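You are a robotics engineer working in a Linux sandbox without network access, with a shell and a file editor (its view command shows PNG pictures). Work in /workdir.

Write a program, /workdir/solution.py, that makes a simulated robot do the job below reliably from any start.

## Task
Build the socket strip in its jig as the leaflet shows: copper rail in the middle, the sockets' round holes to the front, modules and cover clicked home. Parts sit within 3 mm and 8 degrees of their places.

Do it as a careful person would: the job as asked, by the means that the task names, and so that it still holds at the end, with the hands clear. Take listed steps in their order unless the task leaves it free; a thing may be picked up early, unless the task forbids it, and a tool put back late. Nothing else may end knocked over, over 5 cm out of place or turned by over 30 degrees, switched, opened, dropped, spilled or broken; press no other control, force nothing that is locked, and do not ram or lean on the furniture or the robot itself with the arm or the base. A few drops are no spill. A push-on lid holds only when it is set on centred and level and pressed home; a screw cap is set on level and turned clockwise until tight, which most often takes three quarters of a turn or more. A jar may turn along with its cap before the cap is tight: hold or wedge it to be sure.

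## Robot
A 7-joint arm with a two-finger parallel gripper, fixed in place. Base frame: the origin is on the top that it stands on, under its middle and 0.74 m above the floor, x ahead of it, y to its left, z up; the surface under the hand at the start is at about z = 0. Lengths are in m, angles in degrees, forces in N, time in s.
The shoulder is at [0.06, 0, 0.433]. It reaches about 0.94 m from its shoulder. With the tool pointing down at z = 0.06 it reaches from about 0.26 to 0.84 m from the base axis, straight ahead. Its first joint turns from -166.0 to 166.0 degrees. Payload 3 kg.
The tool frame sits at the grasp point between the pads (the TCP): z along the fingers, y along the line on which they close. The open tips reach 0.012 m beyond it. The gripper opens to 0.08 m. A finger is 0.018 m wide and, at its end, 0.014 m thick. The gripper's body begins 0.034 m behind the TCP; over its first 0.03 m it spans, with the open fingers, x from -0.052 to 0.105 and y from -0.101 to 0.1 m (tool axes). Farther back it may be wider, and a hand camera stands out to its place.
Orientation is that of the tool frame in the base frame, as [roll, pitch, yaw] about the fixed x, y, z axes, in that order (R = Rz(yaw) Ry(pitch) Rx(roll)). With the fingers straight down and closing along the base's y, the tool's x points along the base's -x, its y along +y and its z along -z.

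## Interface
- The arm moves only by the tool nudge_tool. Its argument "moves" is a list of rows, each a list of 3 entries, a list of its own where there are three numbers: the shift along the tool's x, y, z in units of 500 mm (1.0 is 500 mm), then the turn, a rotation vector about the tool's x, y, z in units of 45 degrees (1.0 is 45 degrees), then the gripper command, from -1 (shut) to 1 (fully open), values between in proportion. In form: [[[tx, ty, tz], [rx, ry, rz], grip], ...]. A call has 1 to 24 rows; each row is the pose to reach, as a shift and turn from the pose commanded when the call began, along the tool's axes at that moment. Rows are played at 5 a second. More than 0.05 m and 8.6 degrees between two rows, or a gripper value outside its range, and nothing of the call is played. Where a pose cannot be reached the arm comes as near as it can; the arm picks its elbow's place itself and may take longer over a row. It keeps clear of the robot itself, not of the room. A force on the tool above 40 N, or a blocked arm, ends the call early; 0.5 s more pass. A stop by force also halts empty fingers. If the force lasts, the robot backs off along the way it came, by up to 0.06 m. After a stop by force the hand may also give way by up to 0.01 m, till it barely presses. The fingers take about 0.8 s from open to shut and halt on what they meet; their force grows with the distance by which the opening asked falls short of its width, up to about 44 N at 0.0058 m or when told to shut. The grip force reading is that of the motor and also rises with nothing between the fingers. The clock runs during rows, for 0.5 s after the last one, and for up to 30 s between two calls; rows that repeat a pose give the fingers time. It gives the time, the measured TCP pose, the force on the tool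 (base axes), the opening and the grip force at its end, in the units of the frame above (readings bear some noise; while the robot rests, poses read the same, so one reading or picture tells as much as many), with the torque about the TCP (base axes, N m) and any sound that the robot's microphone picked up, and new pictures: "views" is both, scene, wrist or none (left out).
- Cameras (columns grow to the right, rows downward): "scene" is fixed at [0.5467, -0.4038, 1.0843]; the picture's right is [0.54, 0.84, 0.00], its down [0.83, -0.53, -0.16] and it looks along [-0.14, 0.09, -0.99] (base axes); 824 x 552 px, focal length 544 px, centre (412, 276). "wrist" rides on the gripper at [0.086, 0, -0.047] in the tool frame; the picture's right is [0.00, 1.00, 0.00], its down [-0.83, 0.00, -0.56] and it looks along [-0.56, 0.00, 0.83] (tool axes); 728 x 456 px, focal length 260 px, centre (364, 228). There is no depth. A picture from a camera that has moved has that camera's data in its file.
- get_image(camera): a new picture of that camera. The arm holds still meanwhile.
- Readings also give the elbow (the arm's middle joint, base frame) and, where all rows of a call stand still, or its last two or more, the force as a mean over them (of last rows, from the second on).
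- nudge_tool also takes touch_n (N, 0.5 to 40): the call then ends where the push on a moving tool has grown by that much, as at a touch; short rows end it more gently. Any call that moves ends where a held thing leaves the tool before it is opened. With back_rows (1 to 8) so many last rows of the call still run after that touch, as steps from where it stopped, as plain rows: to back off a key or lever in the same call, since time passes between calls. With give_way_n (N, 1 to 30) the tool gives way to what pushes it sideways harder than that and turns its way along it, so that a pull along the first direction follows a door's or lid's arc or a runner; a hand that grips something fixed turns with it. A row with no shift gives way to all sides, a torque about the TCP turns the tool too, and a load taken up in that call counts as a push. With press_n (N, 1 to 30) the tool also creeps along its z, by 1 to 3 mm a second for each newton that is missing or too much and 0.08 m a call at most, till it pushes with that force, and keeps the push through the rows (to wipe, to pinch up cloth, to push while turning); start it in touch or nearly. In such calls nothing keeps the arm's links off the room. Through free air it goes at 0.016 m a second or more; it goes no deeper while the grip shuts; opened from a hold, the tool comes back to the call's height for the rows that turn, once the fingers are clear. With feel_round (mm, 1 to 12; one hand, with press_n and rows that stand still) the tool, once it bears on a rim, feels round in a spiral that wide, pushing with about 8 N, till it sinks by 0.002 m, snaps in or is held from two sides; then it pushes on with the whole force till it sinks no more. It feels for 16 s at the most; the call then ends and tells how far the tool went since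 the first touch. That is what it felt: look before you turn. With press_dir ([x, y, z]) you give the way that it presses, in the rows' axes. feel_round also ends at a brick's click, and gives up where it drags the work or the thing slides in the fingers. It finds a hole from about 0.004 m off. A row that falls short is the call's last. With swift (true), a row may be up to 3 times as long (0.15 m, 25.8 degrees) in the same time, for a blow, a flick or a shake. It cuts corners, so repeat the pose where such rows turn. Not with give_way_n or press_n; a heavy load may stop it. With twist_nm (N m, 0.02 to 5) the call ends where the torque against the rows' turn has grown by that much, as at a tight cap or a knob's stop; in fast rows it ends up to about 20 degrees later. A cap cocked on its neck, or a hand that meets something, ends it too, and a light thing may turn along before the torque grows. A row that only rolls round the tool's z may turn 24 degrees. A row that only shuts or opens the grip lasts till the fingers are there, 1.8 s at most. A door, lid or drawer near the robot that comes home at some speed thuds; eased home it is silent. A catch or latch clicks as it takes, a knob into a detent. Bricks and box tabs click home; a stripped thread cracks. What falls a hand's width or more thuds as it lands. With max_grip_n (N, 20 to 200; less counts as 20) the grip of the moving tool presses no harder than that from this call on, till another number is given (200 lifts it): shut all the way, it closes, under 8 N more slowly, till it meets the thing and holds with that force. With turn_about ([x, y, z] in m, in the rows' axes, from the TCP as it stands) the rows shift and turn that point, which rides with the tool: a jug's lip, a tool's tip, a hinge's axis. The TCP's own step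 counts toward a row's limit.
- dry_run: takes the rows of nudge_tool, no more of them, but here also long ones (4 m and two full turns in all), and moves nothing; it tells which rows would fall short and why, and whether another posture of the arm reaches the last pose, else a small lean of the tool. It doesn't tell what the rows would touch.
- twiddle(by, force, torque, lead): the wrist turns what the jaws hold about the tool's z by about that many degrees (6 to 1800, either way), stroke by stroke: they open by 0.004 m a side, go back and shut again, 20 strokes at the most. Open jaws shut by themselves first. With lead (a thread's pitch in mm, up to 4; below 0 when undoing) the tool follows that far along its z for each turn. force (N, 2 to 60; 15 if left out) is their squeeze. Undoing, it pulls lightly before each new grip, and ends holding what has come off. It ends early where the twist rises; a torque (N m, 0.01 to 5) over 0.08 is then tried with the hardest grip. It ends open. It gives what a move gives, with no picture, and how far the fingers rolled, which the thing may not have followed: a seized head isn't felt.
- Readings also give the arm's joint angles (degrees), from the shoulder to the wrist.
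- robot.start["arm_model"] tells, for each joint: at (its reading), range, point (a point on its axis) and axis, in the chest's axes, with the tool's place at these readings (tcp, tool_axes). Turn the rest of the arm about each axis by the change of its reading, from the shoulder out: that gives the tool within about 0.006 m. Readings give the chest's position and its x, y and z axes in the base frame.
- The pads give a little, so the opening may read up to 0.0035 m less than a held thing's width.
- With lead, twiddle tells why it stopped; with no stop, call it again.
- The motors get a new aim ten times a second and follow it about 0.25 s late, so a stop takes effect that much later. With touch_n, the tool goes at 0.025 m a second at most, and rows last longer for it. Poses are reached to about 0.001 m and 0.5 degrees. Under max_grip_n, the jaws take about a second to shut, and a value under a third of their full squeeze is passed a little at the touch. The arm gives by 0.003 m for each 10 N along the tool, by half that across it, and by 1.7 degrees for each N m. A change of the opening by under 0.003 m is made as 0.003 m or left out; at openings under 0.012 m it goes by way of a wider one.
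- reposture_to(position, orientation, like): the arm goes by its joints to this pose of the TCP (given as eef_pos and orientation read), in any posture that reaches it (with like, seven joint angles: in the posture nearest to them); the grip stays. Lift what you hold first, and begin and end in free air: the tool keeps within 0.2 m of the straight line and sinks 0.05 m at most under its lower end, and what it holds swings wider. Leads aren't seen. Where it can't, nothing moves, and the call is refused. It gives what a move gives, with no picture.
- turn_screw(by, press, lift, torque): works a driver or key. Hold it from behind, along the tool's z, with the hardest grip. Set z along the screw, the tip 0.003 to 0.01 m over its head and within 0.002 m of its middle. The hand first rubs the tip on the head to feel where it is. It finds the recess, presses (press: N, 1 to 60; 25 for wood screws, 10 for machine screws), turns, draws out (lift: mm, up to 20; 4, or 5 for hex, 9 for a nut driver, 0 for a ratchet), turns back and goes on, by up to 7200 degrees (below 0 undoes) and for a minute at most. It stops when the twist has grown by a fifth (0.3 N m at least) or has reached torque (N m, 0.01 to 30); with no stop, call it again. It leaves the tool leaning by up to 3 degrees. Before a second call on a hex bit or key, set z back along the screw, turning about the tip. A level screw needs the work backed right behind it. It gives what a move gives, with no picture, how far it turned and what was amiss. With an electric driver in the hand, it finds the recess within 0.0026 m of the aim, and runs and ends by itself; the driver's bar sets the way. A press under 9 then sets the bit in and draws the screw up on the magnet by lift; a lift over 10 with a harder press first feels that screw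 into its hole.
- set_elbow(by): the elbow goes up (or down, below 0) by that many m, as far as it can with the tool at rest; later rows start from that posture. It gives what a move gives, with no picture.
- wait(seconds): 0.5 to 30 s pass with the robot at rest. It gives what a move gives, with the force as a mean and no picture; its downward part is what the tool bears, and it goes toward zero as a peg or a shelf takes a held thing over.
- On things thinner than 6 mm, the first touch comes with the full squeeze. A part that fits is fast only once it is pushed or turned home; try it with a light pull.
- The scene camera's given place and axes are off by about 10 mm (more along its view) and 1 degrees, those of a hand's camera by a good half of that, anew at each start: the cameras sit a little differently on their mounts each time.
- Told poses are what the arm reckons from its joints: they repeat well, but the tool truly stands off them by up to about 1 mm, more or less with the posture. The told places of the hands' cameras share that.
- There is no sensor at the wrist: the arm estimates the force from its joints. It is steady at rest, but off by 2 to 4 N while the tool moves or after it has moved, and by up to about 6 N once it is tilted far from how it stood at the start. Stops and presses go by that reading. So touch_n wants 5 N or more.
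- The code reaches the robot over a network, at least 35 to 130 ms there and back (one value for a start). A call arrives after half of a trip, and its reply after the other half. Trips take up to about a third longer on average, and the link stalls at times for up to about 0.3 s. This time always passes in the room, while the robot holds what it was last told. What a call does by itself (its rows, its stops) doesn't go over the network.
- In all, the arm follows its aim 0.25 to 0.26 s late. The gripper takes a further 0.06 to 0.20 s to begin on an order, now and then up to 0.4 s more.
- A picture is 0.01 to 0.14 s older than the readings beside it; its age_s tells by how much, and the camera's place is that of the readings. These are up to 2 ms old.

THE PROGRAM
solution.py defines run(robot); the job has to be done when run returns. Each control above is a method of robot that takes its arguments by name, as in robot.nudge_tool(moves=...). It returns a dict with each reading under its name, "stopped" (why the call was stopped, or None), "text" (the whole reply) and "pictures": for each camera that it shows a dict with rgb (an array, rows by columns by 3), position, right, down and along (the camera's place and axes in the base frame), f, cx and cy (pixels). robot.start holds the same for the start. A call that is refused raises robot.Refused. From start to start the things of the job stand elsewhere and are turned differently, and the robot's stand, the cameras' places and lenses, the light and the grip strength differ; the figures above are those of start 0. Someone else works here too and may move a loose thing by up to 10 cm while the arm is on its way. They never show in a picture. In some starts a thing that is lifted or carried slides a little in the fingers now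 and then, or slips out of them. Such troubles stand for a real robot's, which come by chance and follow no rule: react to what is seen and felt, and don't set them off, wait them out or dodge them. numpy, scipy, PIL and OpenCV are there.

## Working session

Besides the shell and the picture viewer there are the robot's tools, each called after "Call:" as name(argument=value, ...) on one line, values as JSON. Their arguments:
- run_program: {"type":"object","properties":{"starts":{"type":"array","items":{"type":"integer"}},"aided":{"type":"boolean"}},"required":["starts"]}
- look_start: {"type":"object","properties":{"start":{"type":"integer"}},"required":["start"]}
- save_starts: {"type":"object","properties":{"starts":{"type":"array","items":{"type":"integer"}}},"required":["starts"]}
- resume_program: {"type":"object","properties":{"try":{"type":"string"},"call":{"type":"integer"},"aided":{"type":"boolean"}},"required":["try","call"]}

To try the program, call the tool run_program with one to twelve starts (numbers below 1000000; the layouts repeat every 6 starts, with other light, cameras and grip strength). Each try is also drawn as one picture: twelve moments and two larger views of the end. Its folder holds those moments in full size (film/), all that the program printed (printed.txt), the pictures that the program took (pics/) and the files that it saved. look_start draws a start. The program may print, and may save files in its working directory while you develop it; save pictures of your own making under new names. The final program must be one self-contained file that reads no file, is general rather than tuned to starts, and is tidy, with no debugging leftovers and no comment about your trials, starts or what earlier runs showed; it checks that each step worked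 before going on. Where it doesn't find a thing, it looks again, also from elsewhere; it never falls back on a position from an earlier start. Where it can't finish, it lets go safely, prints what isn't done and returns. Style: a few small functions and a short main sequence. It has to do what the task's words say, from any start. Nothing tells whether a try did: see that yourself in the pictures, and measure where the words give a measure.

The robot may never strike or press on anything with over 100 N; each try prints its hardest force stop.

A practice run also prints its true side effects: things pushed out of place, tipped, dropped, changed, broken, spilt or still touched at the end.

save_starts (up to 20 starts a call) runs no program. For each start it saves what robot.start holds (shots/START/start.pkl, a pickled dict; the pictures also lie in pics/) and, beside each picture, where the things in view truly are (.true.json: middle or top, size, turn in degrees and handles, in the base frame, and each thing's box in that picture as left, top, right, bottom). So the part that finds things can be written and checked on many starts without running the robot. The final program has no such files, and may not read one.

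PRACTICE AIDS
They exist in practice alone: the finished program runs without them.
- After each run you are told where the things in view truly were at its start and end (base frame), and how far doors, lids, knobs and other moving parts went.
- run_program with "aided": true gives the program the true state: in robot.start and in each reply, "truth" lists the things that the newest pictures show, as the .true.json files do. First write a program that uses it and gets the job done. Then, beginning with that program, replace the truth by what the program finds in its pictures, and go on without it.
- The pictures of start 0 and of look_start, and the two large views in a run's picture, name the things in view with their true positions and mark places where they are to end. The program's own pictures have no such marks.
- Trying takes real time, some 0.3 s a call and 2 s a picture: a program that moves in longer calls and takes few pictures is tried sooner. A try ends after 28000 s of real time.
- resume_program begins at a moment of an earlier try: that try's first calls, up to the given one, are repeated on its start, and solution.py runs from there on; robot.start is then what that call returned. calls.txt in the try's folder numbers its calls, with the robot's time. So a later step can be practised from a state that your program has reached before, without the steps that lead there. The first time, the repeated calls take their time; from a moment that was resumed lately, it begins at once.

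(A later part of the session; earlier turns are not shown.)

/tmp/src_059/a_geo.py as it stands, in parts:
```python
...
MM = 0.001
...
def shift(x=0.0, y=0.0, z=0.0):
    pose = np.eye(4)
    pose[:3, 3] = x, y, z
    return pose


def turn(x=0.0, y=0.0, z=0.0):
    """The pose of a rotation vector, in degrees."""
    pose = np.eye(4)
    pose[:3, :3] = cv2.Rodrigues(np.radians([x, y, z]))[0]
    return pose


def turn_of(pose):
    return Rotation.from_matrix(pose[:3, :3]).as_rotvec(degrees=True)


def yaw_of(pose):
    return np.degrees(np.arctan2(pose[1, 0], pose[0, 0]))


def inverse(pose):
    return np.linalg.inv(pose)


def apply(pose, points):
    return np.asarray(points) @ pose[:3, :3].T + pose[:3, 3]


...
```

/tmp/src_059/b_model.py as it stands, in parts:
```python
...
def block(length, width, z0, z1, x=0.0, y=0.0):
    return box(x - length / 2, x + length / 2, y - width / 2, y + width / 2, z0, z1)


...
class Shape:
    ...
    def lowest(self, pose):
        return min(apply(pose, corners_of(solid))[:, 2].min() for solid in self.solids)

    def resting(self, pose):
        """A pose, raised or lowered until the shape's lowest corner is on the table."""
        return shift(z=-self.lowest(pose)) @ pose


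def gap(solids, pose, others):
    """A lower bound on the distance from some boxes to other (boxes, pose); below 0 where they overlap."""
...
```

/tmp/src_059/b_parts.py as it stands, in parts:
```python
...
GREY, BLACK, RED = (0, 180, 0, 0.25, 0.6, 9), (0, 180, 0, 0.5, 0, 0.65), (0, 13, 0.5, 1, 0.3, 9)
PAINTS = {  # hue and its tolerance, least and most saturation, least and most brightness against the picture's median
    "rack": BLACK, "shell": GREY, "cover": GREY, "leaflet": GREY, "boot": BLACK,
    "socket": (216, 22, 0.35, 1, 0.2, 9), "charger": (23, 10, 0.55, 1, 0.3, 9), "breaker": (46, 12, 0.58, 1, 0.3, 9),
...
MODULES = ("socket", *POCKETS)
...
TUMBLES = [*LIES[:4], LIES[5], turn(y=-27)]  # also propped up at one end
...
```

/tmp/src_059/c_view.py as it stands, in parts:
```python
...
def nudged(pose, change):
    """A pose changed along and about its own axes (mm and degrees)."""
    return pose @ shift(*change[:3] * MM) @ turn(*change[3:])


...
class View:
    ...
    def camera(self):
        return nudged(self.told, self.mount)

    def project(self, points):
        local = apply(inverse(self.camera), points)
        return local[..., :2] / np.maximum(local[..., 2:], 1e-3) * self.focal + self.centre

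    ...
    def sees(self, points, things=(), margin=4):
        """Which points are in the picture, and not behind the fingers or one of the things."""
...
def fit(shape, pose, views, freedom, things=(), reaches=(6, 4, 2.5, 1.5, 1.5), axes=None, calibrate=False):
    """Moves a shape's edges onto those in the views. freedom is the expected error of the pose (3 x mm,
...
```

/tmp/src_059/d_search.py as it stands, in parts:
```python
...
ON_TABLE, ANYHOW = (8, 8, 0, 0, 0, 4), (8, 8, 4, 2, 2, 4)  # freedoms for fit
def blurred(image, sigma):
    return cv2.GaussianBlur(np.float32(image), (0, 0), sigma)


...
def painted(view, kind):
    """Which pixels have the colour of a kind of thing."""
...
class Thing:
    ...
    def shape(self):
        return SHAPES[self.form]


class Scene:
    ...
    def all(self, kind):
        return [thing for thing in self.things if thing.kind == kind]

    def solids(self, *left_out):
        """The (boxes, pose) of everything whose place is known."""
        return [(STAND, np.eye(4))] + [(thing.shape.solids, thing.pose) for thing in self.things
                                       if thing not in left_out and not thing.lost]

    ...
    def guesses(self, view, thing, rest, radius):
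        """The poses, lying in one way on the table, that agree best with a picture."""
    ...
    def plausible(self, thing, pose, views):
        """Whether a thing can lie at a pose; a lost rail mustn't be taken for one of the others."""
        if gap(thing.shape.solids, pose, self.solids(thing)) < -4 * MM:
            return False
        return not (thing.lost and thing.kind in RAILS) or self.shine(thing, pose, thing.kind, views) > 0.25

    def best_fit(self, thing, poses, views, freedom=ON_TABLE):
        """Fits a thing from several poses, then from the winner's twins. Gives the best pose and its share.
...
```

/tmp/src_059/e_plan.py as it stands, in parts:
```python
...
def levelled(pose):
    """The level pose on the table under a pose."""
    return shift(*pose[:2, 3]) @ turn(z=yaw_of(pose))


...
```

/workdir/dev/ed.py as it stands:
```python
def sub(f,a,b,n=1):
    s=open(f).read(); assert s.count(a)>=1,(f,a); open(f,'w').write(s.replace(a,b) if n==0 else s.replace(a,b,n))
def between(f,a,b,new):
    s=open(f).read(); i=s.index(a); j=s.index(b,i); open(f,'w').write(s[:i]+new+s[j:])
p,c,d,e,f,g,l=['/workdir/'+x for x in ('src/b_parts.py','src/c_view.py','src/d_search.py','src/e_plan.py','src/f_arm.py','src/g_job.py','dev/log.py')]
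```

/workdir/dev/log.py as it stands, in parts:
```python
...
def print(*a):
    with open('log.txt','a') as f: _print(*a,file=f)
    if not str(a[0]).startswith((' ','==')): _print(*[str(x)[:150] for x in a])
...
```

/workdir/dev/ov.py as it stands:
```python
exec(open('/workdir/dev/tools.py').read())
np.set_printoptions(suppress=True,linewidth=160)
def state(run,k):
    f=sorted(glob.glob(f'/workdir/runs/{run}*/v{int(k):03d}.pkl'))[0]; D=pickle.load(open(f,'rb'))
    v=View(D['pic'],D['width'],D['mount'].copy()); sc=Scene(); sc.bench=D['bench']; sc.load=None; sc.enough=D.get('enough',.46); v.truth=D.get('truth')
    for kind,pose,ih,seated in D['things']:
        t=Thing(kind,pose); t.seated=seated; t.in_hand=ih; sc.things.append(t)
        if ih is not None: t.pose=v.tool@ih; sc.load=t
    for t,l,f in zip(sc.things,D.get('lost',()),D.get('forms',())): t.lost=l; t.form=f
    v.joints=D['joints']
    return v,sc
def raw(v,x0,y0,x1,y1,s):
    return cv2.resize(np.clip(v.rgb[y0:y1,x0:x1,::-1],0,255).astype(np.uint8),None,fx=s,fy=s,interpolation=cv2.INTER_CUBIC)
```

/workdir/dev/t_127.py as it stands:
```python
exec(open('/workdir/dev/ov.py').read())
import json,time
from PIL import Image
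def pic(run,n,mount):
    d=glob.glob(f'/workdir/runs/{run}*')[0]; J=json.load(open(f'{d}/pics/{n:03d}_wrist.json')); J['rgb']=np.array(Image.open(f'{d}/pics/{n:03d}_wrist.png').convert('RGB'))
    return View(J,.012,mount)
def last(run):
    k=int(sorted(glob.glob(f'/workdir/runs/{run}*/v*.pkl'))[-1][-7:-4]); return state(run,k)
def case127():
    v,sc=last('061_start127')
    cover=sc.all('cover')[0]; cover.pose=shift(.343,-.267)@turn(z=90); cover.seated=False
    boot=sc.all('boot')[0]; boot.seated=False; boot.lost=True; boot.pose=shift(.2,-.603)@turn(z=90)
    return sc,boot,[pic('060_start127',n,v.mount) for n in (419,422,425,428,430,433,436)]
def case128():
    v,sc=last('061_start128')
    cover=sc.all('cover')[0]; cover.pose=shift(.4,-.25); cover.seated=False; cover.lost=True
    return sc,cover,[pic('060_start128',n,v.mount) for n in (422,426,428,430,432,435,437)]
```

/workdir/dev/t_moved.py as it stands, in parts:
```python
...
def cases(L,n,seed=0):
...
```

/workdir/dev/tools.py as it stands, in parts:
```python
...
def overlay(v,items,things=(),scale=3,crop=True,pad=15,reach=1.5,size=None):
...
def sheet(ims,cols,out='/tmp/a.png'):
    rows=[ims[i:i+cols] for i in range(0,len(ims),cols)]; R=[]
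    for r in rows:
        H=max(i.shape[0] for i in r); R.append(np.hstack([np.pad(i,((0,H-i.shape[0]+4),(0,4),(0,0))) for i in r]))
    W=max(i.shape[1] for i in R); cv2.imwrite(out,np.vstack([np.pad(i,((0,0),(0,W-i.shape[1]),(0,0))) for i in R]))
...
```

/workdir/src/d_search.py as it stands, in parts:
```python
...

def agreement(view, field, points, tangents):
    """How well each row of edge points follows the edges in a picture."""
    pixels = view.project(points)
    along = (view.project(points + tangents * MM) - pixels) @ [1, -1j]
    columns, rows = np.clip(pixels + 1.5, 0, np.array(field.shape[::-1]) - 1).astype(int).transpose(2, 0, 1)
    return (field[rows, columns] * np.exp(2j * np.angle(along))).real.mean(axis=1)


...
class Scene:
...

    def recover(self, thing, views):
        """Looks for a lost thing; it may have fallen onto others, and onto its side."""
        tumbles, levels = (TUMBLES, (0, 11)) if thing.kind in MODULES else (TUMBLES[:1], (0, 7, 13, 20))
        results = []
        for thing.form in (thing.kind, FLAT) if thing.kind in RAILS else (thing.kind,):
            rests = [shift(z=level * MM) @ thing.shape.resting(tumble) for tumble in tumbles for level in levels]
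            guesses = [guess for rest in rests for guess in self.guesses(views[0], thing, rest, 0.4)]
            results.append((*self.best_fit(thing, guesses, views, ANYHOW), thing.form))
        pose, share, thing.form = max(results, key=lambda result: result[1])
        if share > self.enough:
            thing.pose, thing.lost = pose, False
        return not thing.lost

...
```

View /tmp/a.png

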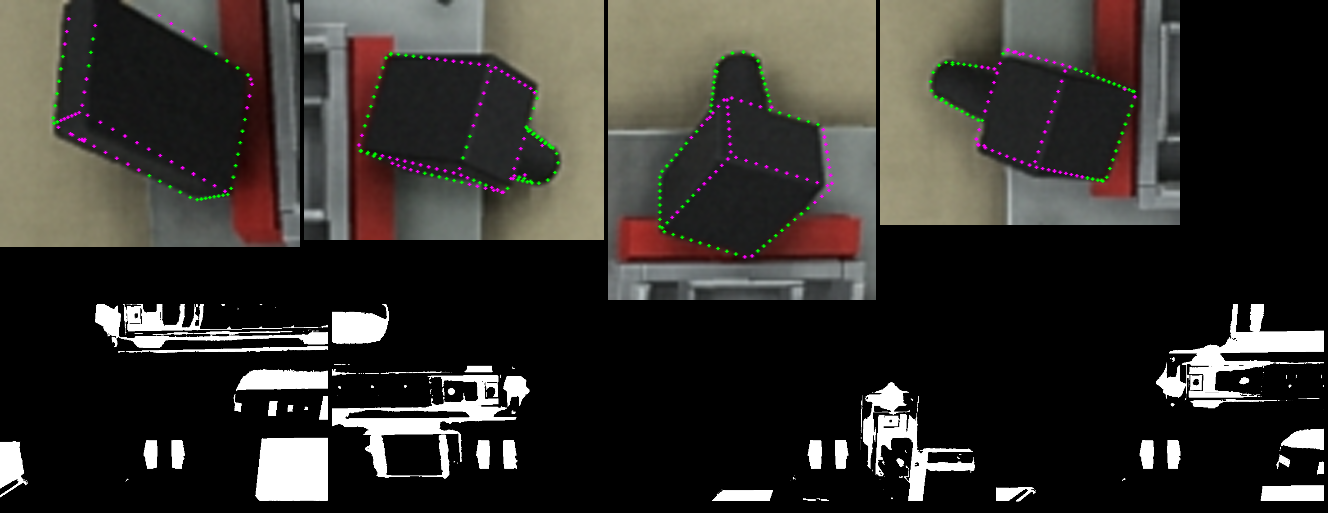

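```bash
cd /workdir && nproc && python - <<'E'
import glob,re,collections,pickle
C=[]
for f in sorted(glob.glob('runs/0[3-6]*/log.txt')):
    k=None;seq=[]
    for l in open(f):
        m=re.match(r'  look v(\d+)',l)
        if m: k=int(m[1])
        if l.startswith(('  recover','  NORECOVER')): seq.append((k,l.strip()))
        if l.startswith('  hunted') and seq:
            C.append((f.split('/')[1],seq)); seq=[]
print(len(C),collections.Counter((s[-1][1].split()[1],s[-1][1].split()[0],len(s)) for r,s in C if 'rail' not in s[-1][1] and s[-1][1].split()[1] not in('copper','brass')))
for r,s in C:
    kind=s[-1][1].split()[1]
    if kind not in('flat','copper','brass') and (len(s)>1 or kind in('boot','cover','shell')): print(r,s[0][0],len(s),s[-1][1])
pickle.dump(C,open('/tmp/cases.pkl','wb'))
E
```

```text
2
241 Counter({('socket', 'recover', 1): 48, ('socket', 'NORECOVER', 5): 14, ('charger', 'recover', 1): 11, ('surge', 'recover', 1): 11, ('boot', 'recover', 1): 11, ('switch', 'recover', 1): 10, ('breaker', 'recover', 1): 9, ('shell', 'recover', 1): 5, ('boot', 'recover', 2): 2, ('socket', 'recover', 2): 2, ('cover', 'recover', 1): 2, ('shell', 'recover', 2): 1, ('boot', 'recover', 3): 1, ('charger', 'recover', 5): 1, ('socket', 'recover', 4): 1})
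035_start1 15 2 recover shell [0.75] (301.4,-689.4,-0.5) yaw 86.2 tilt 0.2 11s
035_start2 15 1 recover shell [0.75] (194.7,-351.8,-0.2) yaw 2.4 tilt 0.4 9s
035_start3 15 1 recover shell [0.76] (304.9,-312.9,-0.1) yaw -0.1 tilt 0.5 9s
035_start4 15 1 recover shell [0.69] (278.5,-291.7,0.2) yaw -2.0 tilt 0.7 10s
036_start42 53 1 recover boot [0.61] (827.8,-22.7,-0.6) yaw 52.6 tilt 1.3 6s
037_start4 83 1 recover boot [0.69] (811.9,-154.1,8.2) yaw -173.0 tilt 88.5 23s
038_start12 75 2 recover boot [0.63] (747.9,37.8,8.7) yaw -102.5 tilt 89.9 36s
038_start13 84 1 recover boot [0.5] (162.3,-466.6,39.8) yaw 90.0 tilt 0.2 32s
038_start13 88 3 recover boot [0.52] (185.0,-235.7,10.9) yaw 83.6 tilt 89.7 28s
038_start13 95 1 recover boot [0.48] (185.7,-234.9,11.1) yaw 83.2 tilt 89.8 27s
038_start13 100 1 recover boot [0.49] (185.7,-235.6,11.7) yaw 83.0 tilt 89.8 23s
038_start13 106 2 recover boot [0.49] (287.3,-693.8,27.2) yaw 90.3 tilt 0.8 26s
038_start14 47 5 recover charger [0.6] (506.5,-143.5,14.8) yaw 5.9 tilt 76.5 28s
038_start14 89 1 recover boot [0.58] (736.4,-154.4,11.0) yaw -33.6 tilt 89.9 17s
038_start15 85 1 recover boot [0.78] (767.0,-113.3,-0.2) yaw -19.5 tilt 0.3 21s
038_start16 94 1 recover boot [0.68] (805.0,-151.8,-0.4) yaw -25.3 tilt 0.9 24s
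038_start17 37 4 recover socket [0.59] (363.2,-297.0,9.3) yaw -0.3 tilt 24.2 43s
038_start17 89 1 recover boot [0.59] (729.9,-202.9,12.0) yaw 158.3 tilt 89.9 22s
040_start58 56 1 recover boot [0.73] (873.8,-187.6,-1.0) yaw -97.5 tilt 0.8 34s
043_start71 14 2 recover socket [0.55] (63.3,-131.0,23.5) yaw 165.0 tilt 89.2 13s
043_start71 25 5 NORECOVER socket [0.32] (182.8,-141.4,23.5) yaw 165.0 tilt 89.2 18s
048_start89 5 5 NORECOVER socket [0.0] (456.8,-248.3,12.0) yaw -0.0 tilt 0.0 19s
048_start89 13 5 NORECOVER socket [0.0] (456.8,-248.3,12.0) yaw -0.0 tilt 0.0 22s
054_start103 65 1 recover cover [0.79] (284.4,-392.9,0.2) yaw 90.0 tilt 0.2 8s
054_start106 15 1 recover shell [0.69] (261.3,-300.2,-0.2) yaw -7.6 tilt 0.2 17s
054_start110 15 1 recover shell [0.74] (167.3,-362.8,0.2) yaw 2.0 tilt 0.2 15s
054_start112 27 5 NORECOVER socket [0.23] (284.2,-245.6,0.0) yaw -5.6 tilt 0.0 47s
054_start112 35 5 NORECOVER socket [0.22] (284.2,-245.6,0.0) yaw -5.6 tilt 0.0 35s
054_start112 43 5 NORECOVER socket [0.2] (284.2,-245.6,0.0) yaw -5.6 tilt 0.0 36s
054_start112 51 5 NORECOVER socket [0.21] (284.2,-245.6,0.0) yaw -5.6 tilt 0.0 24s
054_start112 59 5 NORECOVER socket [0.23] (284.2,-245.6,0.0) yaw -5.6 tilt 0.0 26s
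054_start112 67 5 NORECOVER socket [0.23] (284.2,-245.6,0.0) yaw -5.6 tilt 0.0 28s
054_start112 75 5 NORECOVER socket [0.23] (284.2,-245.6,0.0) yaw -5.6 tilt 0.0 25s
054_start112 83 5 NORECOVER socket [0.22] (284.2,-245.6,0.0) yaw -5.6 tilt 0.0 29s
054_start112 91 5 NORECOVER socket [0.23] (284.2,-245.6,0.0) yaw -5.6 tilt 0.0 28s
054_start112 99 5 NORECOVER socket [0.21] (284.2,-245.6,0.0) yaw -5.6 tilt 0.0 29s
054_start112 107 5 NORECOVER socket [0.23] (284.2,-245.6,0.0) yaw -5.6 tilt 0.0 28s
059_start118 59 1 recover cover [0.85] (707.4,-308.1,0.1) yaw 9.2 tilt 0.2 13s
059_start123 34 2 recover socket [0.67] (219.5,36.4,-0.2) yaw 18.0 tilt 1.1 22s
061_start127 71 1 recover boot [0.66] (51.2,-179.9,-0.2) yaw 90.1 tilt 0.7 16s
```

```bash
cd /workdir && python - <<'E'
exec(open('/workdir/dev/t_127.py').read())
import random
random.seed(1); rows=[]
for d in sorted(glob.glob('runs/05[49]*')+glob.glob('runs/04[0-8]*')+glob.glob('runs/061*')):
    n=len(glob.glob(d+'/v*.pkl'))
    if n<45: continue
    for k in random.sample(range(13,n),14):
        try: v,sc=state(d[5:],k)
        except Exception as e: continue
        if not sc.all('boot'): continue
        b=sc.all('boot')[0]
        if b.lost or b is sc.load: continue
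        pts=apply(b.pose,np.array([[x,y,z] for x in(-4,4) for y in(-5,5) for z in (8,20)])*MM)
        if not v.sees(pts,sc.solids(b)).all(): continue
        h,s,val=cv2.split(cv2.cvtColor(blurred(v.rgb,.7),cv2.COLOR_RGB2HSV)); c,r=v.project(pts).astype(int).T
        rows.append((np.median(val[r,c])/np.median(val),np.median(s[r,c]),np.max(val[r,c])/np.median(val)))
R=np.array(rows); print(len(R)); print(np.percentile(R,[0,5,25,50,75,90,95,98,100],axis=0).round(2))
E
```

```text
131
[[0.09 0.01 0.19]
 [0.13 0.04 0.2 ]
 [0.15 0.06 0.23]
 [0.18 0.09 0.25]
 [0.19 0.15 0.29]
 [0.24 0.2  0.43]
 [0.28 0.24 0.98]
 [0.7  0.25 1.15]
 [1.02 0.37 1.48]]
```

```bash
cd /workdir && python - <<'E'
exec(open('/workdir/dev/t_127.py').read())
sc,boot,V=case127(); views=V[:4]
R=[]; rng=np.random.default_rng(0); t0=time.time()
for i in range(160):
    P=turn(z=67+rng.normal()*4)@turn(y=-43+rng.normal()*6)@turn(x=rng.choice([0,90,180,270])+rng.normal()*12); P=shift(*(np.array([.2035,-.6385,.024])+rng.normal(size=3)*.002-apply(P,[0,0,.0138])))@P
    Q,s=fit(boot.shape,P,views,(8,8,4,6,6,6),sc.solids(boot),reaches=(9,6,4,2.5,1.5,1.5)); R.append((s,Q))
R.sort(key=lambda r:-r[0]); print(time.time()-t0)
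for s,P in R[:40:3]: print(round(s,2),(apply(P,[0,0,.0138])*1000).round(1),Rotation.from_matrix(P[:3,:3]).as_euler('xyz',degrees=True).round(),'gap',round(gap(boot.shape.solids,P,sc.solids(boot))*1000,1),'low',round(boot.shape.lowest(P)*1000,1))
P=R[0][1]
for v in V: print([round(x,2) for x in (fit(boot.shape,P,[v],(2,2,0,0,0,.5),sc.solids(boot),(4,2.5,1.5,1.5))[1],)],end='')
sheet([overlay(v,[(boot.shape,P)],sc.solids(boot),size=(300,300)) for v in V],4)
E
```

```text
26.148590326309204
0.61 [ 208.7 -638.8   24.9] [ 11. -42.  67.] gap -0.5 low 0.9
0.61 [ 208.7 -638.8   24.9] [ 11. -42.  67.] gap -0.5 low 0.9
0.61 [ 208.7 -638.8   24.9] [ 11. -42.  67.] gap -0.5 low 0.9
0.61 [ 208.7 -638.8   24.9] [ 11. -42.  67.] gap -0.6 low 0.9
0.61 [ 208.7 -638.8   24.9] [ 11. -42.  67.] gap -0.5 low 0.9
0.61 [ 208.7 -638.8   24.9] [ 11. -42.  67.] gap -0.5 low 1.0
0.6 [ 208.7 -638.9   24.9] [ 11. -43.  67.] gap -0.5 low 0.9
0.54 [ 208.8 -638.9   25. ] [-170.  -41.   68.] gap -1.0 low -2.4
0.54 [ 208.7 -638.9   25.1] [-170.  -41.   68.] gap -0.7 low -2.1
0.54 [ 208.7 -638.9   25.1] [-170.  -41.   68.] gap -0.9 low -2.2
0.54 [ 208.7 -638.9   25.1] [-170.  -41.   68.] gap -0.7 low -2.1
0.54 [ 208.8 -638.9   25.1] [-170.  -41.   68.] gap -0.9 low -2.3
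0.48 [ 208.4 -638.7   24.7] [  7. -43.  68.] gap -1.2 low 0.8
0.41 [ 205.8 -639.9   27.8] [ 99. -43.  68.] gap 3.8 low 1.4
[np.float64(0.66)][np.float64(0.67)][np.float64(0.62)][np.float64(0.66)][np.float64(0.65)][np.float64(0.69)][np.float64(0.66)]
```

View /tmp/a.png

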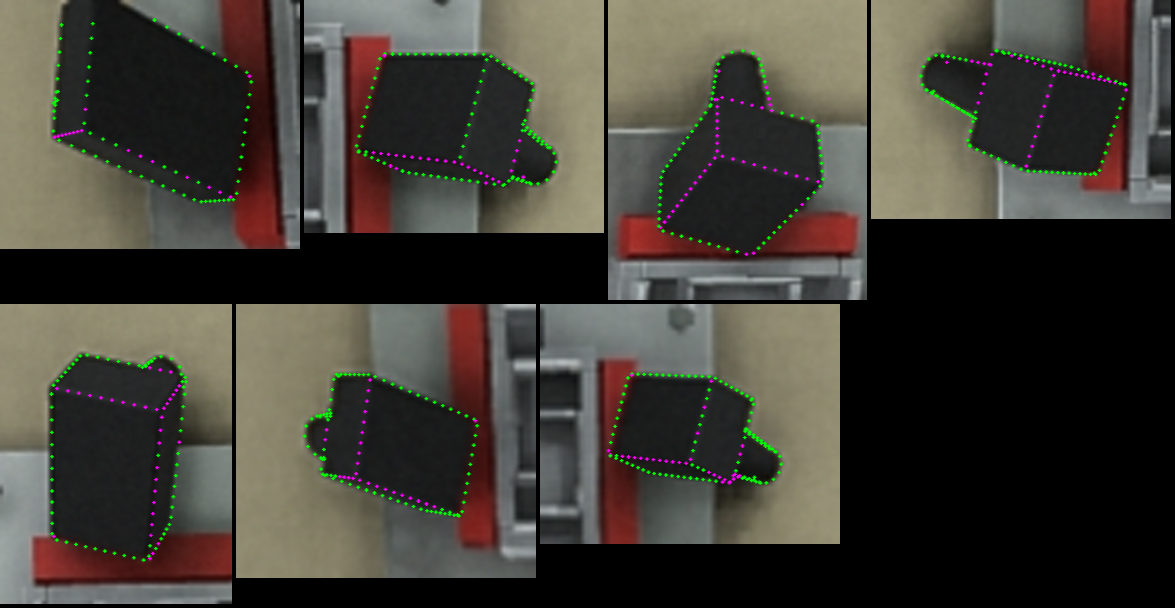

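```bash
cd /workdir && python - <<'E'
exec(open('dev/ed.py').read())
sub(p,'''"leaflet": GREY, "boot": BLACK,''','''"leaflet": GREY, "boot": (0, 180, 0, 0.5, 0, 0.42),''')
E
python - <<'E'
exec(open('/workdir/dev/t_127.py').read())
sc,boot,V=case127()
for n in (3,4,5,6):
    views=V[:n][::-1]; t0=time.time()
    rests=[shift(z=l*MM)@boot.shape.resting(t) for t in TUMBLES for l in (0,11)]
    G=[(i,g) for i,r in enumerate(rests) for g in sc.guesses(views[0],boot,r,.4)]
    R=[(i,*fit(boot.shape,g,views,ANYHOW,sc.solids(boot))) for i,g in G]
    R=[r for r in R if sc.plausible(boot,r[1],views)]
    R.sort(key=lambda r:-r[2])
    print(n,len(G),len(R),time.time()-t0,'near',sum(np.linalg.norm(apply(g,[0,0,.014])-[.2087,-.6388,.025])<.02 for i,g in G))
    for i,P,s in R[:5]: print('  ',i,round(s,2),(apply(P,[0,0,.014])*1000).round(1),turn_of(turn(z=-yaw_of(P))@P).round(),round(yaw_of(P)),'gap',round(gap(boot.shape.solids,P,sc.solids(boot))*1000,1),'low',round(boot.shape.lowest(P)*1000,1))
E
```

```text
3 48 12 17.228996753692627 near 11
   5 0.29 [ 195.  -605.5   24.4] [89. -0.  0.] 167 gap -3.4 low 13.5
   11 0.27 [ 244.7 -615.3   27. ] [ -1. -27.  -0.] -90 gap 1.1 low 10.3
   1 0.26 [ 231.3 -640.4   24.4] [ 1.  1. -0.] -93 gap -0.6 low 10.1
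   9 0.22 [ 220.9 -637.    24.8] [180.  -0.   1.] -116 gap -3.9 low 11.1
   1 0.21 [ 144.5 -527.1   25.2] [ 1. -1.  0.] -3 gap 3.2 low 10.8
4 48 6 19.10503339767456 near 8
   8 0.36 [ 417.2 -926.4   12.4] [180.  -0.   0.] -98 gap 291.8 low -1.3
   8 0.35 [ 417.6 -927.3   13.7] [-180.    0.    0.] 102 gap 304.3 low 0.0
   8 0.32 [ 416.6 -929.7   13.5] [-179.    0.    0.] -58 gap 294.2 low -0.3
   5 0.31 [ 232.  -598.3   25.3] [90. -1.  1.] 0 gap -3.3 low 14.3
   5 0.29 [ 232.7 -591.9   24.8] [90.  3. -4.] -180 gap -2.6 low 13.4
5 48 10 22.085756301879883 near 13
   7 0.29 [ 233.2 -611.4   23.2] [-90.  -1.  -1.] 3 gap -3.6 low 12.4
   5 0.28 [ 233.  -591.5   25.5] [90.  4. -4.] -180 gap -1.9 low 14.1
   9 0.21 [ 114.4 -515.2   22.7] [-179.   -0.   -3.] -1 gap -2.9 low 8.8
   1 0.19 [  93.6 -513.7   31. ] [-1.  0.  0.] 174 gap 4.9 low 16.8
   1 0.19 [ 114.9 -515.1   23.2] [ 1.  0. -0.] 1 gap -2.9 low 9.0
6 48 33 16.420501708984375 near 1
   9 0.32 [ 239.4 -325.5   24.8] [-178.    0.    1.] 87 gap -3.8 low 10.9
   5 0.22 [ 237.8 -320.9   22.1] [90.  1. -1.] 174 gap -3.7 low 11.3
   1 0.21 [ 241.3 -360.9   24.8] [ 1.  1. -0.] 98 gap 0.8 low 10.5
   3 0.15 [ 438.3 -556.3   21.6] [-106.   37.  101.] -94 gap 121.6 low 12.0
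   4 0.15 [ 503.3 -569.5   14.8] [90. -0.  0.] -1 gap 125.0 low 4.1
```

```bash
cd /workdir && cat >> dev/t_127.py <<'E'
import re
def cases():
    out=[]
    for r,s in pickle.load(open('/tmp/cases.pkl','rb')):
        w=s[-1][1].split()
        if w[0]!='recover' or w[1] not in MODULES: continue
        k=s[-1][0]; n=len(s)+2
        if not os.path.exists(f'/workdir/runs/{r}/v{k+1:03d}.pkl'): continue
        out.append((r,k,n,w[1]))
    return out
def load(r,k,n,kind):
    v,sc=state(r,k); V=[v]+[state(r,k-i)[0] for i in range(1,n)]
    for x in V: x.mount=v.mount
    _,nx=state(r,k+1)
    for t,u in zip(sc.things,nx.things):
        if t.kind==kind and not t.seated and np.abs(t.pose-u.pose).max()>1e-9: t.lost=True; return sc,t,V,u.pose
E
cat > /tmp/carve.py <<'E'
exec(open('/workdir/dev/t_127.py').read())
def masses(self, thing, views):
    breadth, others = np.ptp(thing.shape.solids[0], axis=0).min(), self.solids(thing)
    places = apply(levelled(thing.pose), np.mgrid[-300:300:4, -300:300:4, 10:64:5].reshape(3, -1).T * MM)
    fills = []
    for view in views:
        size, paint = breadth * view.focal / view.camera[2, 3], painted(view, thing.kind)
        fill = np.pad(blurred(paint, 0.35 * size) - 0.5 * blurred(paint, size), 1)
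        columns, rows = np.clip(view.project(places) + 1.5, 0, np.array(fill.shape[::-1]) - 1).astype(int).T
        fills.append(fill[rows, columns])
    fills=np.array(fills)
    best = np.argsort(-np.maximum(fills,0).sum(axis=0))[:6000]; places, fills = places[best], fills[:, best]
    seen = np.array([view.sees(places, others) for view in views])
    score = np.where(seen, fills, 9).min(axis=0) + (fills * seen).sum(axis=0) / len(views)
    score[seen.sum(axis=0) < 2] = -9
    core = np.array([block(1, 1, -.5, .5)]) * .6 * breadth
    out=[]
    for i in np.argsort(-score):
        if all(np.linalg.norm(places[i]-p)>.02 for p,_ in out) and gap(core, shift(*places[i]), others) > 0: out.append((places[i],score[i]))
        if len(out)==3: break
    return out
if __name__=='__main__':
  sc,boot,V=case127()
  for n in (3,4,5,6):
    t0=time.time(); print(n,[(((p-[.2087,-.6388,.025])*1000).round(),round(s,2)) for p,s in masses(sc,boot,V[:n])],time.time()-t0)
  C=cases(); print(len(C))
  for c in C:
    L=load(*c)
    if not L: continue
    sc,t,V,ref=L; mid=apply(ref,t.shape.solids[0].mean(0))
    M=masses(sc,t,V); d=[round(np.linalg.norm(p-mid)*1000) for p,s in M]
    print(c[0][:3],c[0][9:],c[1],c[3],d,[round(float(s),2) for p,s in M],end=' | ' )
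E
python /tmp/carve.py
```

```text
3 [(array([ -1.,  -0., -10.]), np.float32(1.43)), (array([ 3., -0., 10.]), np.float32(1.41)), (array([-13., -16., -15.]), np.float32(1.09))] 0.33667731285095215
4 [(array([ -1.,  -0., -10.]), np.float32(1.43)), (array([ 3., -0., 10.]), np.float32(1.41)), (array([-13., -16., -15.]), np.float32(1.08))] 0.44672298431396484
5 [(array([ -1.,  -0., -10.]), np.float32(1.43)), (array([ 3., -0., 10.]), np.float32(1.41)), (array([ -9., -20., -15.]), np.float32(1.05))] 0.6056880950927734
6 [(array([ -1.,  -0., -10.]), np.float32(1.44)), (array([ 3., -0., 10.]), np.float32(1.42)), (array([ -9., -20., -15.]), np.float32(1.05))] 0.7259690761566162
99
035 1 44 socket [6, 22, 89] [1.4, 1.37, 1.33] | 035 1 48 socket [4, 71, 21] [1.42, 1.42, 1.38] | 035 2 37 socket [5, 21, 15] [1.44, 1.38, 1.33] | 035 2 44 socket [6, 17, 18] [1.43, 1.38, 1.33] | 035 2 52 socket [7, 22, 15] [1.44, 1.38, 1.33] | 035 2 60 socket [7, 21, 14] [1.44, 1.36, 1.18] | 035 3 64 socket [7, 18, 14] [1.46, 1.41, 1.23] | 035 3 72 socket [2, 19, 36] [1.48, 1.4, 1.24] | 035 3 80 socket [7, 17, 83] [1.45, 1.41, 1.35] | 035 3 88 socket [9, 21, 14] [1.46, 1.41, 1.37] | 035 3 96 charger [6, 17, 18] [1.35, 1.24, 0.98] | 035 3 103 surge [13, 8, 26] [1.43, 1.38, 1.15] | 036 41 31 socket [16, 9, 14] [1.25, 1.24, 1.24] | 036 42 53 boot [2, 23, 45] [1.53, 1.51, 1.39] | 037 0 27 socket [10, 13, 25] [1.45, 1.4, 1.4] | 037 1 27 socket [2, 20, 77] [1.47, 1.45, 1.31] | 037 1 31 socket [6, 26, 120] [1.51, 1.48, 1.38] | 037 1 50 charger [7, 16, 15] [1.41, 1.26, 1.01] | 037 3 27 socket [7, 17, 38] [1.46, 1.41, 1.26] | 037 4 27 socket [9, 15, 104] [1.46, 1.44, 1.22] | 037 4 51 charger [7, 14, 35] [1.4, 1.25, 1.05] | 037 4 59 surge [15, 8, 21] [1.32, 1.27, 1.15] | 037 4 66 switch [20, 30, 52] [0.74, 0.72,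 0.55] | 037 4 74 breaker [2, 21, 41] [1.44, 1.39, 0.87] | 037 5 27 socket [9, 43, 24] [1.22, 1.22, 1.21] | 037 5 46 socket [13, 9, 29] [1.42, 1.29, 1.24] | 038 12 27 socket [5, 21, 18] [1.45, 1.4, 1.22] | 038 12 46 charger [7, 15, 21] [1.37, 1.29, 1.07] | 038 12 53 surge [14, 9, 20] [1.39, 1.3, 1.28] | 038 12 60 switch [19, 33, 57] [0.8, 0.56, 0.18] | 038 12 68 breaker [10, 12, 31] [1.14, 1.1, 1.04] | 038 12 76 boot [2, 22, 252] [1.27, 1.23, 1.21] | 038 13 33 socket [5, 25, 128] [1.52, 1.49, 1.44] | 038 13 50 charger [8, 21, 41] [1.43, 1.38, 1.24] | 038 13 59 surge [15, 14, 17] [1.4, 1.12, 1.1] | 038 13 66 switch [23, 39, 19] [0.68, 0.32, 0.15] | 038 13 75 breaker [3, 21, 40] [1.49, 1.45, 0.89] | 038 13 84 boot [232, 232, 228] [1.44, 1.33, 1.15] | 038 13 90 boot [4, 330, 22] [1.1, 1.08, 1.08] | 038 13 95 boot [2, 20, 40] [1.4, 1.23, 1.2] | 038 13 100 boot [3, 24, 45] [1.38, 1.23, 1.19] | 038 14 27 socket [9, 27, 12] [1.45, 1.4, 1.37] | 038 14 51 charger [7, 18, 15] [1.41, 1.37, 1.27] | 038 14 59 surge [14, 14, 27] [1.35, 1.33, 1.32] | 038 14 68 switch [23, 36, 21] [0.63, 0.3, 0.18] | 038 14 76 breaker [2, 20, 46] [1.55, 1.54, 1.47] | 038 14 81 breaker [4, 21, 17] [1.48, 1.43, 0.92] | 038 14 89 boot [16, 36, 286] [1.52, 1.47, 1.31] | 038 15 27 socket [9, 15, 36] [1.38, 1.26, 1.21] | 038 15 49 charger [6, 19, 16] [1.39, 1.16, 1.05] | 038 15 54 charger [5, 22, 17] [1.48, 1.26, 1.22] | 038 15 62 surge [13, 28, 12] [1.34, 1.26, 1.15] | 038 15 70 switch [22, 30, 47] [0.66, 0.61, 0.41] | 038 15 78 breaker [7, 21, 13] [1.2, 1.17, 1.07] | 038 15 85 boot [2, 22, 42] [1.52, 1.51, 1.39] | 038 16 28 socket [8, 17, 110] [1.46, 1.43, 1.41] | 038 16 49 charger [19, 3, 41] [1.22, 1.22, 1.18] | 038 16 54 charger [7, 19, 14] [1.45, 1.42, 1.3] | 038 16 62 surge [15, 12, 30] [1.31, 1.14, 1.11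] | 038 16 71 switch [22, 34, 30] [0.54, 0.51, 0.24] | 038 16 76 switch [84, 73, 103] [0.78, 0.78, 0.71] | 038 16 86 breaker [5, 25, 44] [1.28, 1.19, 0.72] | 038 16 94 boot [17, 5, 38] [1.51, 1.51, 1.42] | 038 17 27 socket [6, 16, 36] [1.44, 1.38, 1.23] | 038 17 40 socket [7, 22, 15] [1.35, 1.31, 1.24] | 038 17 56 charger [7, 19, 36] [1.4, 1.23, 1.11] | 038 17 65 surge [13, 11, 24] [1.34, 1.29, 1.28] | 038 17 73 switch [18, 8, 38] [1.39, 1.15, 1.12] | 038 17 80 breaker [9, 34, 17] [1.56, 1.52, 0.89] | 038 17 89 boot [4, 24, 184] [1.52, 1.41, 1.17] | 039 48 33 socket [8, 16, 35] [1.44, 1.42, 1.35] | 040 51 33 socket [8, 17, 16] [1.41, 1.37, 1.33] | 040 58 56 boot [7, 18, 40] [1.5, 1.47, 1.28] | 040 63 37 socket [8, 17, 22] [1.44, 1.39, 1.16] | 040 63 51 switch [26, 6, 46] [1.36, 1.31, 0.94] | 043 71 4 socket [24, 44, 9] [1.37, 1.33, 1.33] | 043 71 15 socket [8, 22, 17] [1.09, 1.07, 0.89] | 044 71 4 socket [35, 15, 14] [1.35, 1.34, 1.26] | 044 71 14 socket [5, 27, 20] [1.43, 1.42, 1.33] | 046 59 12 socket [8, 17, 148] [1.46, 1.43, 1.38] | 047 80 52 breaker [12, 10, 30] [1.21, 1.17, 1.14] | 047 87 33 socket [8, 17, 17] [1.46, 1.42, 1.23] | 050 100 39 socket [253, 261, 15] [1.37, 1.27, 1.25] | 050 93 34 socket [7, 21, 15] [1.44, 1.38, 1.35] | 050 93 38 socket [8, 16, 17] [1.44, 1.38, 1.25] | 050 98 31 socket [11, 11, 32] [1.25, 1.25, 1.24] | 050 98 41 socket [21, 9, 45] [1.23, 1.23, 1.22] | 053 100 4 socket [257, 264, 9] [1.37, 1.28, 1.26] | 053 100 8 socket [9, 13, 34] [1.45, 1.43, 1.4] | 053 100 18 socket [15, 15, 135] [1.29, 1.2, 1.12] | 054 102 51 surge [17, 10, 34] [1.38, 1.37, 1.36] | 054 114 28 socket [1, 20, 40] [1.49, 1.48, 1.33] | 059 116 40 socket [7, 15, 35] [1.48, 1.46, 1.39] | 059 123 35 socket [136, 12, 34] [1.47, 1.32, 1.3] | 059 123 44 socket [4, 26, 159] [1.5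, 1.3, 1.28] | 061 127 52 surge [13, 9, 18] [1.38, 1.38, 1.37] | 061 127 60 switch [19, 4, 39] [1.4, 1.05, 0.95] | 061 127 71 boot [309, 300, 4] [1.23, 1.21, 1.17] | 061 128 35 socket [8, 17, 14] [1.44, 1.41, 1.35] | 
```

```bash
cd /workdir && cat > /tmp/grope.py <<'E'
__name__='x'
exec(open('/tmp/carve.py').read())
def grope(self, thing, views, log=None):
    middle, chance = shift(*thing.shape.solids[0].mean(axis=0)), np.random.default_rng(len(views))
    others=self.solids(thing)
    def best(frames):
        starts=[fit(thing.shape, f@inverse(middle), views[:3], (8,8,8,15,15,15), others, (12,9,6,4), axes=f)[0] for f in frames]
        return self.best_fit(thing, starts, views, (8,8,8,8,8,8))
    spins=lambda R:[turn(*r) for r in R.as_rotvec(degrees=True)]
    pose,share=best([shift(*p)@s for p,_ in masses(self,thing,views) for s in spins(Rotation.random(16,chance))])
    log.append(round(share,2))
    for _ in range(2):
        pose,share=max((pose,share),best([pose@middle@s for s in spins(Rotation.create_group('O'))]),key=lambda r:r[1]); log.append(round(share,2))
    return pose,share
sel=int(sys.argv[1])
if sel==0:
  sc,boot,V=case127()
  for n in (3,4,5):
    t0=time.time(); L=[]; P,s=grope(sc,boot,V[:n][::-1],L); print(n,np.array(L),(apply(P,[0,0,.0138])*1000).round(1),Rotation.from_matrix(P[:3,:3]).as_euler('xyz',degrees=True).round(),round(time.time()-t0),flush=True)
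C=cases()[sel*2::7][:11]
for c in C:
    L=load(*c)
    if not L: continue
    sc,t,V,ref=L; t0=time.time(); L=[]; P,s=grope(sc,t,V,L); m=t.shape.solids[0].mean(0)
    print(c,np.array(L),round(sc.enough,2),'d',round(np.linalg.norm(apply(P,m)-apply(ref,m))*1000),turn_of(inverse(ref)@P).round(),round(time.time()-t0),flush=True)
E
export OMP_NUM_THREADS=1 OPENBLAS_NUM_THREADS=1; (timeout 330 python /tmp/grope.py 0 > /tmp/g0.txt 2>&1 &); timeout 330 python /tmp/grope.py 1 > /tmp/g1.txt 2>&1; cat /tmp/g0.txt /tmp/g1.txt
```

```text
3 [0.54 0.61 0.61] [ 208.8 -639.    24.9] [ 11. -42.  67.] 19
4 [0.54 0.61 0.61] [ 208.7 -638.8   24.9] [ 11. -42.  67.] 24
5 [0.55 0.6  0.6 ] [ 208.8 -638.8   25.1] [ 11. -42.  67.] 30
('035_start1', 44, 3, 'socket') [0.38 0.47 0.7 ] 0.49 d 0 [ 0. -0. -0.] 30
('035_start3', 72, 3, 'socket') [0.31 0.37 0.37] 0.48 d 30 [-89.  -6.  -6.] 27
('037_start0', 27, 3, 'socket') [0.62 0.62 0.62] 0.44 d 1 [  -1. -178.    1.] 30
('037_start4', 59, 3, 'surge') [0.23 0.26 0.26] 0.42 d 32 [-176.    1.   15.] 14
('038_start12', 53, 3, 'surge') [0.57 0.71 0.71] 0.44 d 0 [-0.  0. -0.] 16
('038_start13', 66, 3, 'switch') [0.2 0.2 0.2] 0.46 d 44 [155.  -3.   9.] 19
('035_start2', 37, 3, 'socket') [0.38 0.64 0.64] 0.47 d 0 [0. 2. 0.] 28
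('035_start3', 88, 3, 'socket') [0.41 0.64 0.64] 0.48 d 0 [-0.  1.  0.] 29
('037_start1', 31, 3, 'socket') [0.42 0.69 0.69] 0.48 d 0 [  0. 180.  -1.] 34
('037_start4', 74, 3, 'breaker') [0.65 0.65 0.65] 0.42 d 0 [-0. -0. -1.] 15
('038_start12', 68, 3, 'breaker') [0.74 0.74 0.74] 0.44 d 0 [-0. -0. -0.] 16
('038_start13', 84, 3, 'boot') [0.28 0.47 0.47] 0.46 d 232 [-90. -12.  -1.] 21
('038_start14', 68, 3, 'switch') [0.14 0.14 0.14] 0.45 d 45 [ 66. -24. -14.] 18
('038_start15', 62, 3, 'surge') [0.35 0.51 0.51] 0.49 d 3 [ 0. -2. 25.] 14
('038_start16', 62, 3, 'surge') [0.32 0.65 0.65] 0.42 d 0 [ -0.  -0. 180.] 13
('038_start17', 56, 3, 'charger') [0.24 0.24 0.24] 0.48 d 37 [29. 13.  6.] 18
('040_start58', 56, 3, 'boot') [0.64 0.72 0.72] 0.49 d 0 [-0.  0. -0.] 23
```

```bash
cd /workdir && python - <<'E'
exec(open('dev/ed.py').read())
sub(d,'''    def recover(self, thing, views):''','''    def patches(self, thing, views):
        """The likeliest few free places round which all views show a thing's colour."""
        breadth, others = np.ptp(thing.shape.solids[0], axis=0).min(), self.solids(thing)
        places = np.mgrid[-300:300:4, -300:300:4, 10:64:5].reshape(3, -1).T * MM + thing.pose[:3, 3] * [1, 1, 0]
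        fills = []
        for view in views:
            size, paint = breadth * view.focal / view.camera[2, 3], painted(view, thing.kind)
            fills.append(sampled(np.pad(blurred(paint, size / 3) - blurred(paint, size) / 2, 1), view.project(places)))
        best = np.argsort(-np.maximum(fills, 0).sum(axis=0))[:6000]
        places, fills = places[best], np.array(fills)[:, best]
        seen = np.array([view.sees(places, others) for view in views])
        scores = np.where(seen, fills, 1).min(axis=0) + (fills * seen).mean(axis=0) - (seen.sum(axis=0) < 2)
        core, kept = np.array([block(0.6, 0.6, -0.3, 0.3)]) * breadth, []
        for place in places[np.argsort(-scores)]:
            if len(kept) < 4 and all(np.linalg.norm(place - other) > 15 * MM for other in kept):
                kept += [place] * int(gap(core, shift(*place), others) > 0)
        return kept

    def grope(self, thing, views):
        """Fits a module that may lean anyhow: turned every way at the patches
        of its colour (a switch has that on its button), then by quarter turns from the best fit."""
        def best(frames, middle):
            starts = [fit(thing.shape, frame @ shift(*-middle), views[:3], (6, 6, 6, 15, 15, 15), self.solids(thing),
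                          (12, 9, 6, 4), frame)[0] for frame in frames]
            return self.best_fit(thing, starts, views, (8,) * 6)

        chance, middles = np.random.default_rng(len(views)), thing.shape.solids.mean(axis=1)
        results = [best([shift(*place) @ turn(*spin) for place in self.patches(thing, views) for spin
                         in Rotation.random(20, chance).as_rotvec(degrees=True)], middles[int(thing.kind == "switch")])]
        for _ in range(3):
            frame = max(results, key=lambda result: result[1])[0] @ shift(*middles[0])
            results.append(best([nudged(frame @ turn(*spin), chance.normal(size=6) * np.repeat([2, 7], 3))
                                 for spin in Rotation.create_group("O").as_rotvec(degrees=True)], middles[0]))
        return max(results, key=lambda result: result[1])

    def recover(self, thing, views):''')
sub(d,'''        pose, share, thing.form = max(results''','''        if thing.kind in MODULES and len(views) > 3:
            pose, share = self.grope(thing, views)
            results.append((pose, 0.9 * share, thing.form))
        pose, share, thing.form = max(results''')
sub(d,'''def agreement(view, field, points, tangents):''','''def sampled(field, pixels):
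    """The values at some pixels of an image that has been given a blank border."""
    columns, rows = np.moveaxis(np.clip(pixels + 1.5, 0, np.array(field.shape[::-1]) - 1).astype(int), -1, 0)
    return field[rows, columns]


def agreement(view, field, points, tangents):''')
sub(d,'''    columns, rows = np.clip(pixels + 1.5, 0, np.array(field.shape[::-1]) - 1).astype(int).transpose(2, 0, 1)
    return (field[rows, columns] * np.exp''','''    return (sampled(field, pixels) * np.exp''')
E
cat > /tmp/grope.py <<'E'
exec(open('/workdir/dev/t_127.py').read())
sel=int(sys.argv[1])
if sel==0:
  sc,boot,V=case127()
  for n in (4,):
    t0=time.time(); print(sc.recover(boot,V[:n][::-1])); P=boot.pose; print(n,(apply(P,[0,0,.0138])*1000).round(1),Rotation.from_matrix(P[:3,:3]).as_euler('xyz',degrees=True).round(),round(time.time()-t0),flush=True)
C=cases()[sel*2::7]
for c in C:
    L=load(*c)
    if not L: continue
    sc,t,V,ref=L; t0=time.time(); P,s=sc.grope(t,V); m=t.shape.solids[0].mean(0)
    print(c,round(s,2),round(sc.enough,2),'d',round(np.linalg.norm(apply(P,m)-apply(ref,m))*1000),turn_of(inverse(ref)@P).round(),'up',ref[2,2].round(1),P[2,2].round(1),round(time.time()-t0),flush=True)
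E
export OMP_NUM_THREADS=1 OPENBLAS_NUM_THREADS=1; (timeout 900 python /tmp/grope.py 0 > /tmp/g0.txt 2>&1 &); (timeout 900 python /tmp/grope.py 1 > /tmp/g1.txt 2>&1 &) 
python - <<'E'
from PIL import Image
a=Image.open('/workdir/runs/060_start128/pics/422_wrist.png').crop((60,100,400,240)).resize((1360,560),Image.LANCZOS)
b=Image.open('/workdir/runs/060_start128/pics/426_wrist.png').crop((150,0,728,200)).resize((1360,470),Image.LANCZOS)
W=Image.new('RGB',(1360,1030)); W.paste(a,(0,0)); W.paste(b,(0,560)); W.save('/tmp/m.png')
E
```

```text
(no output)
```

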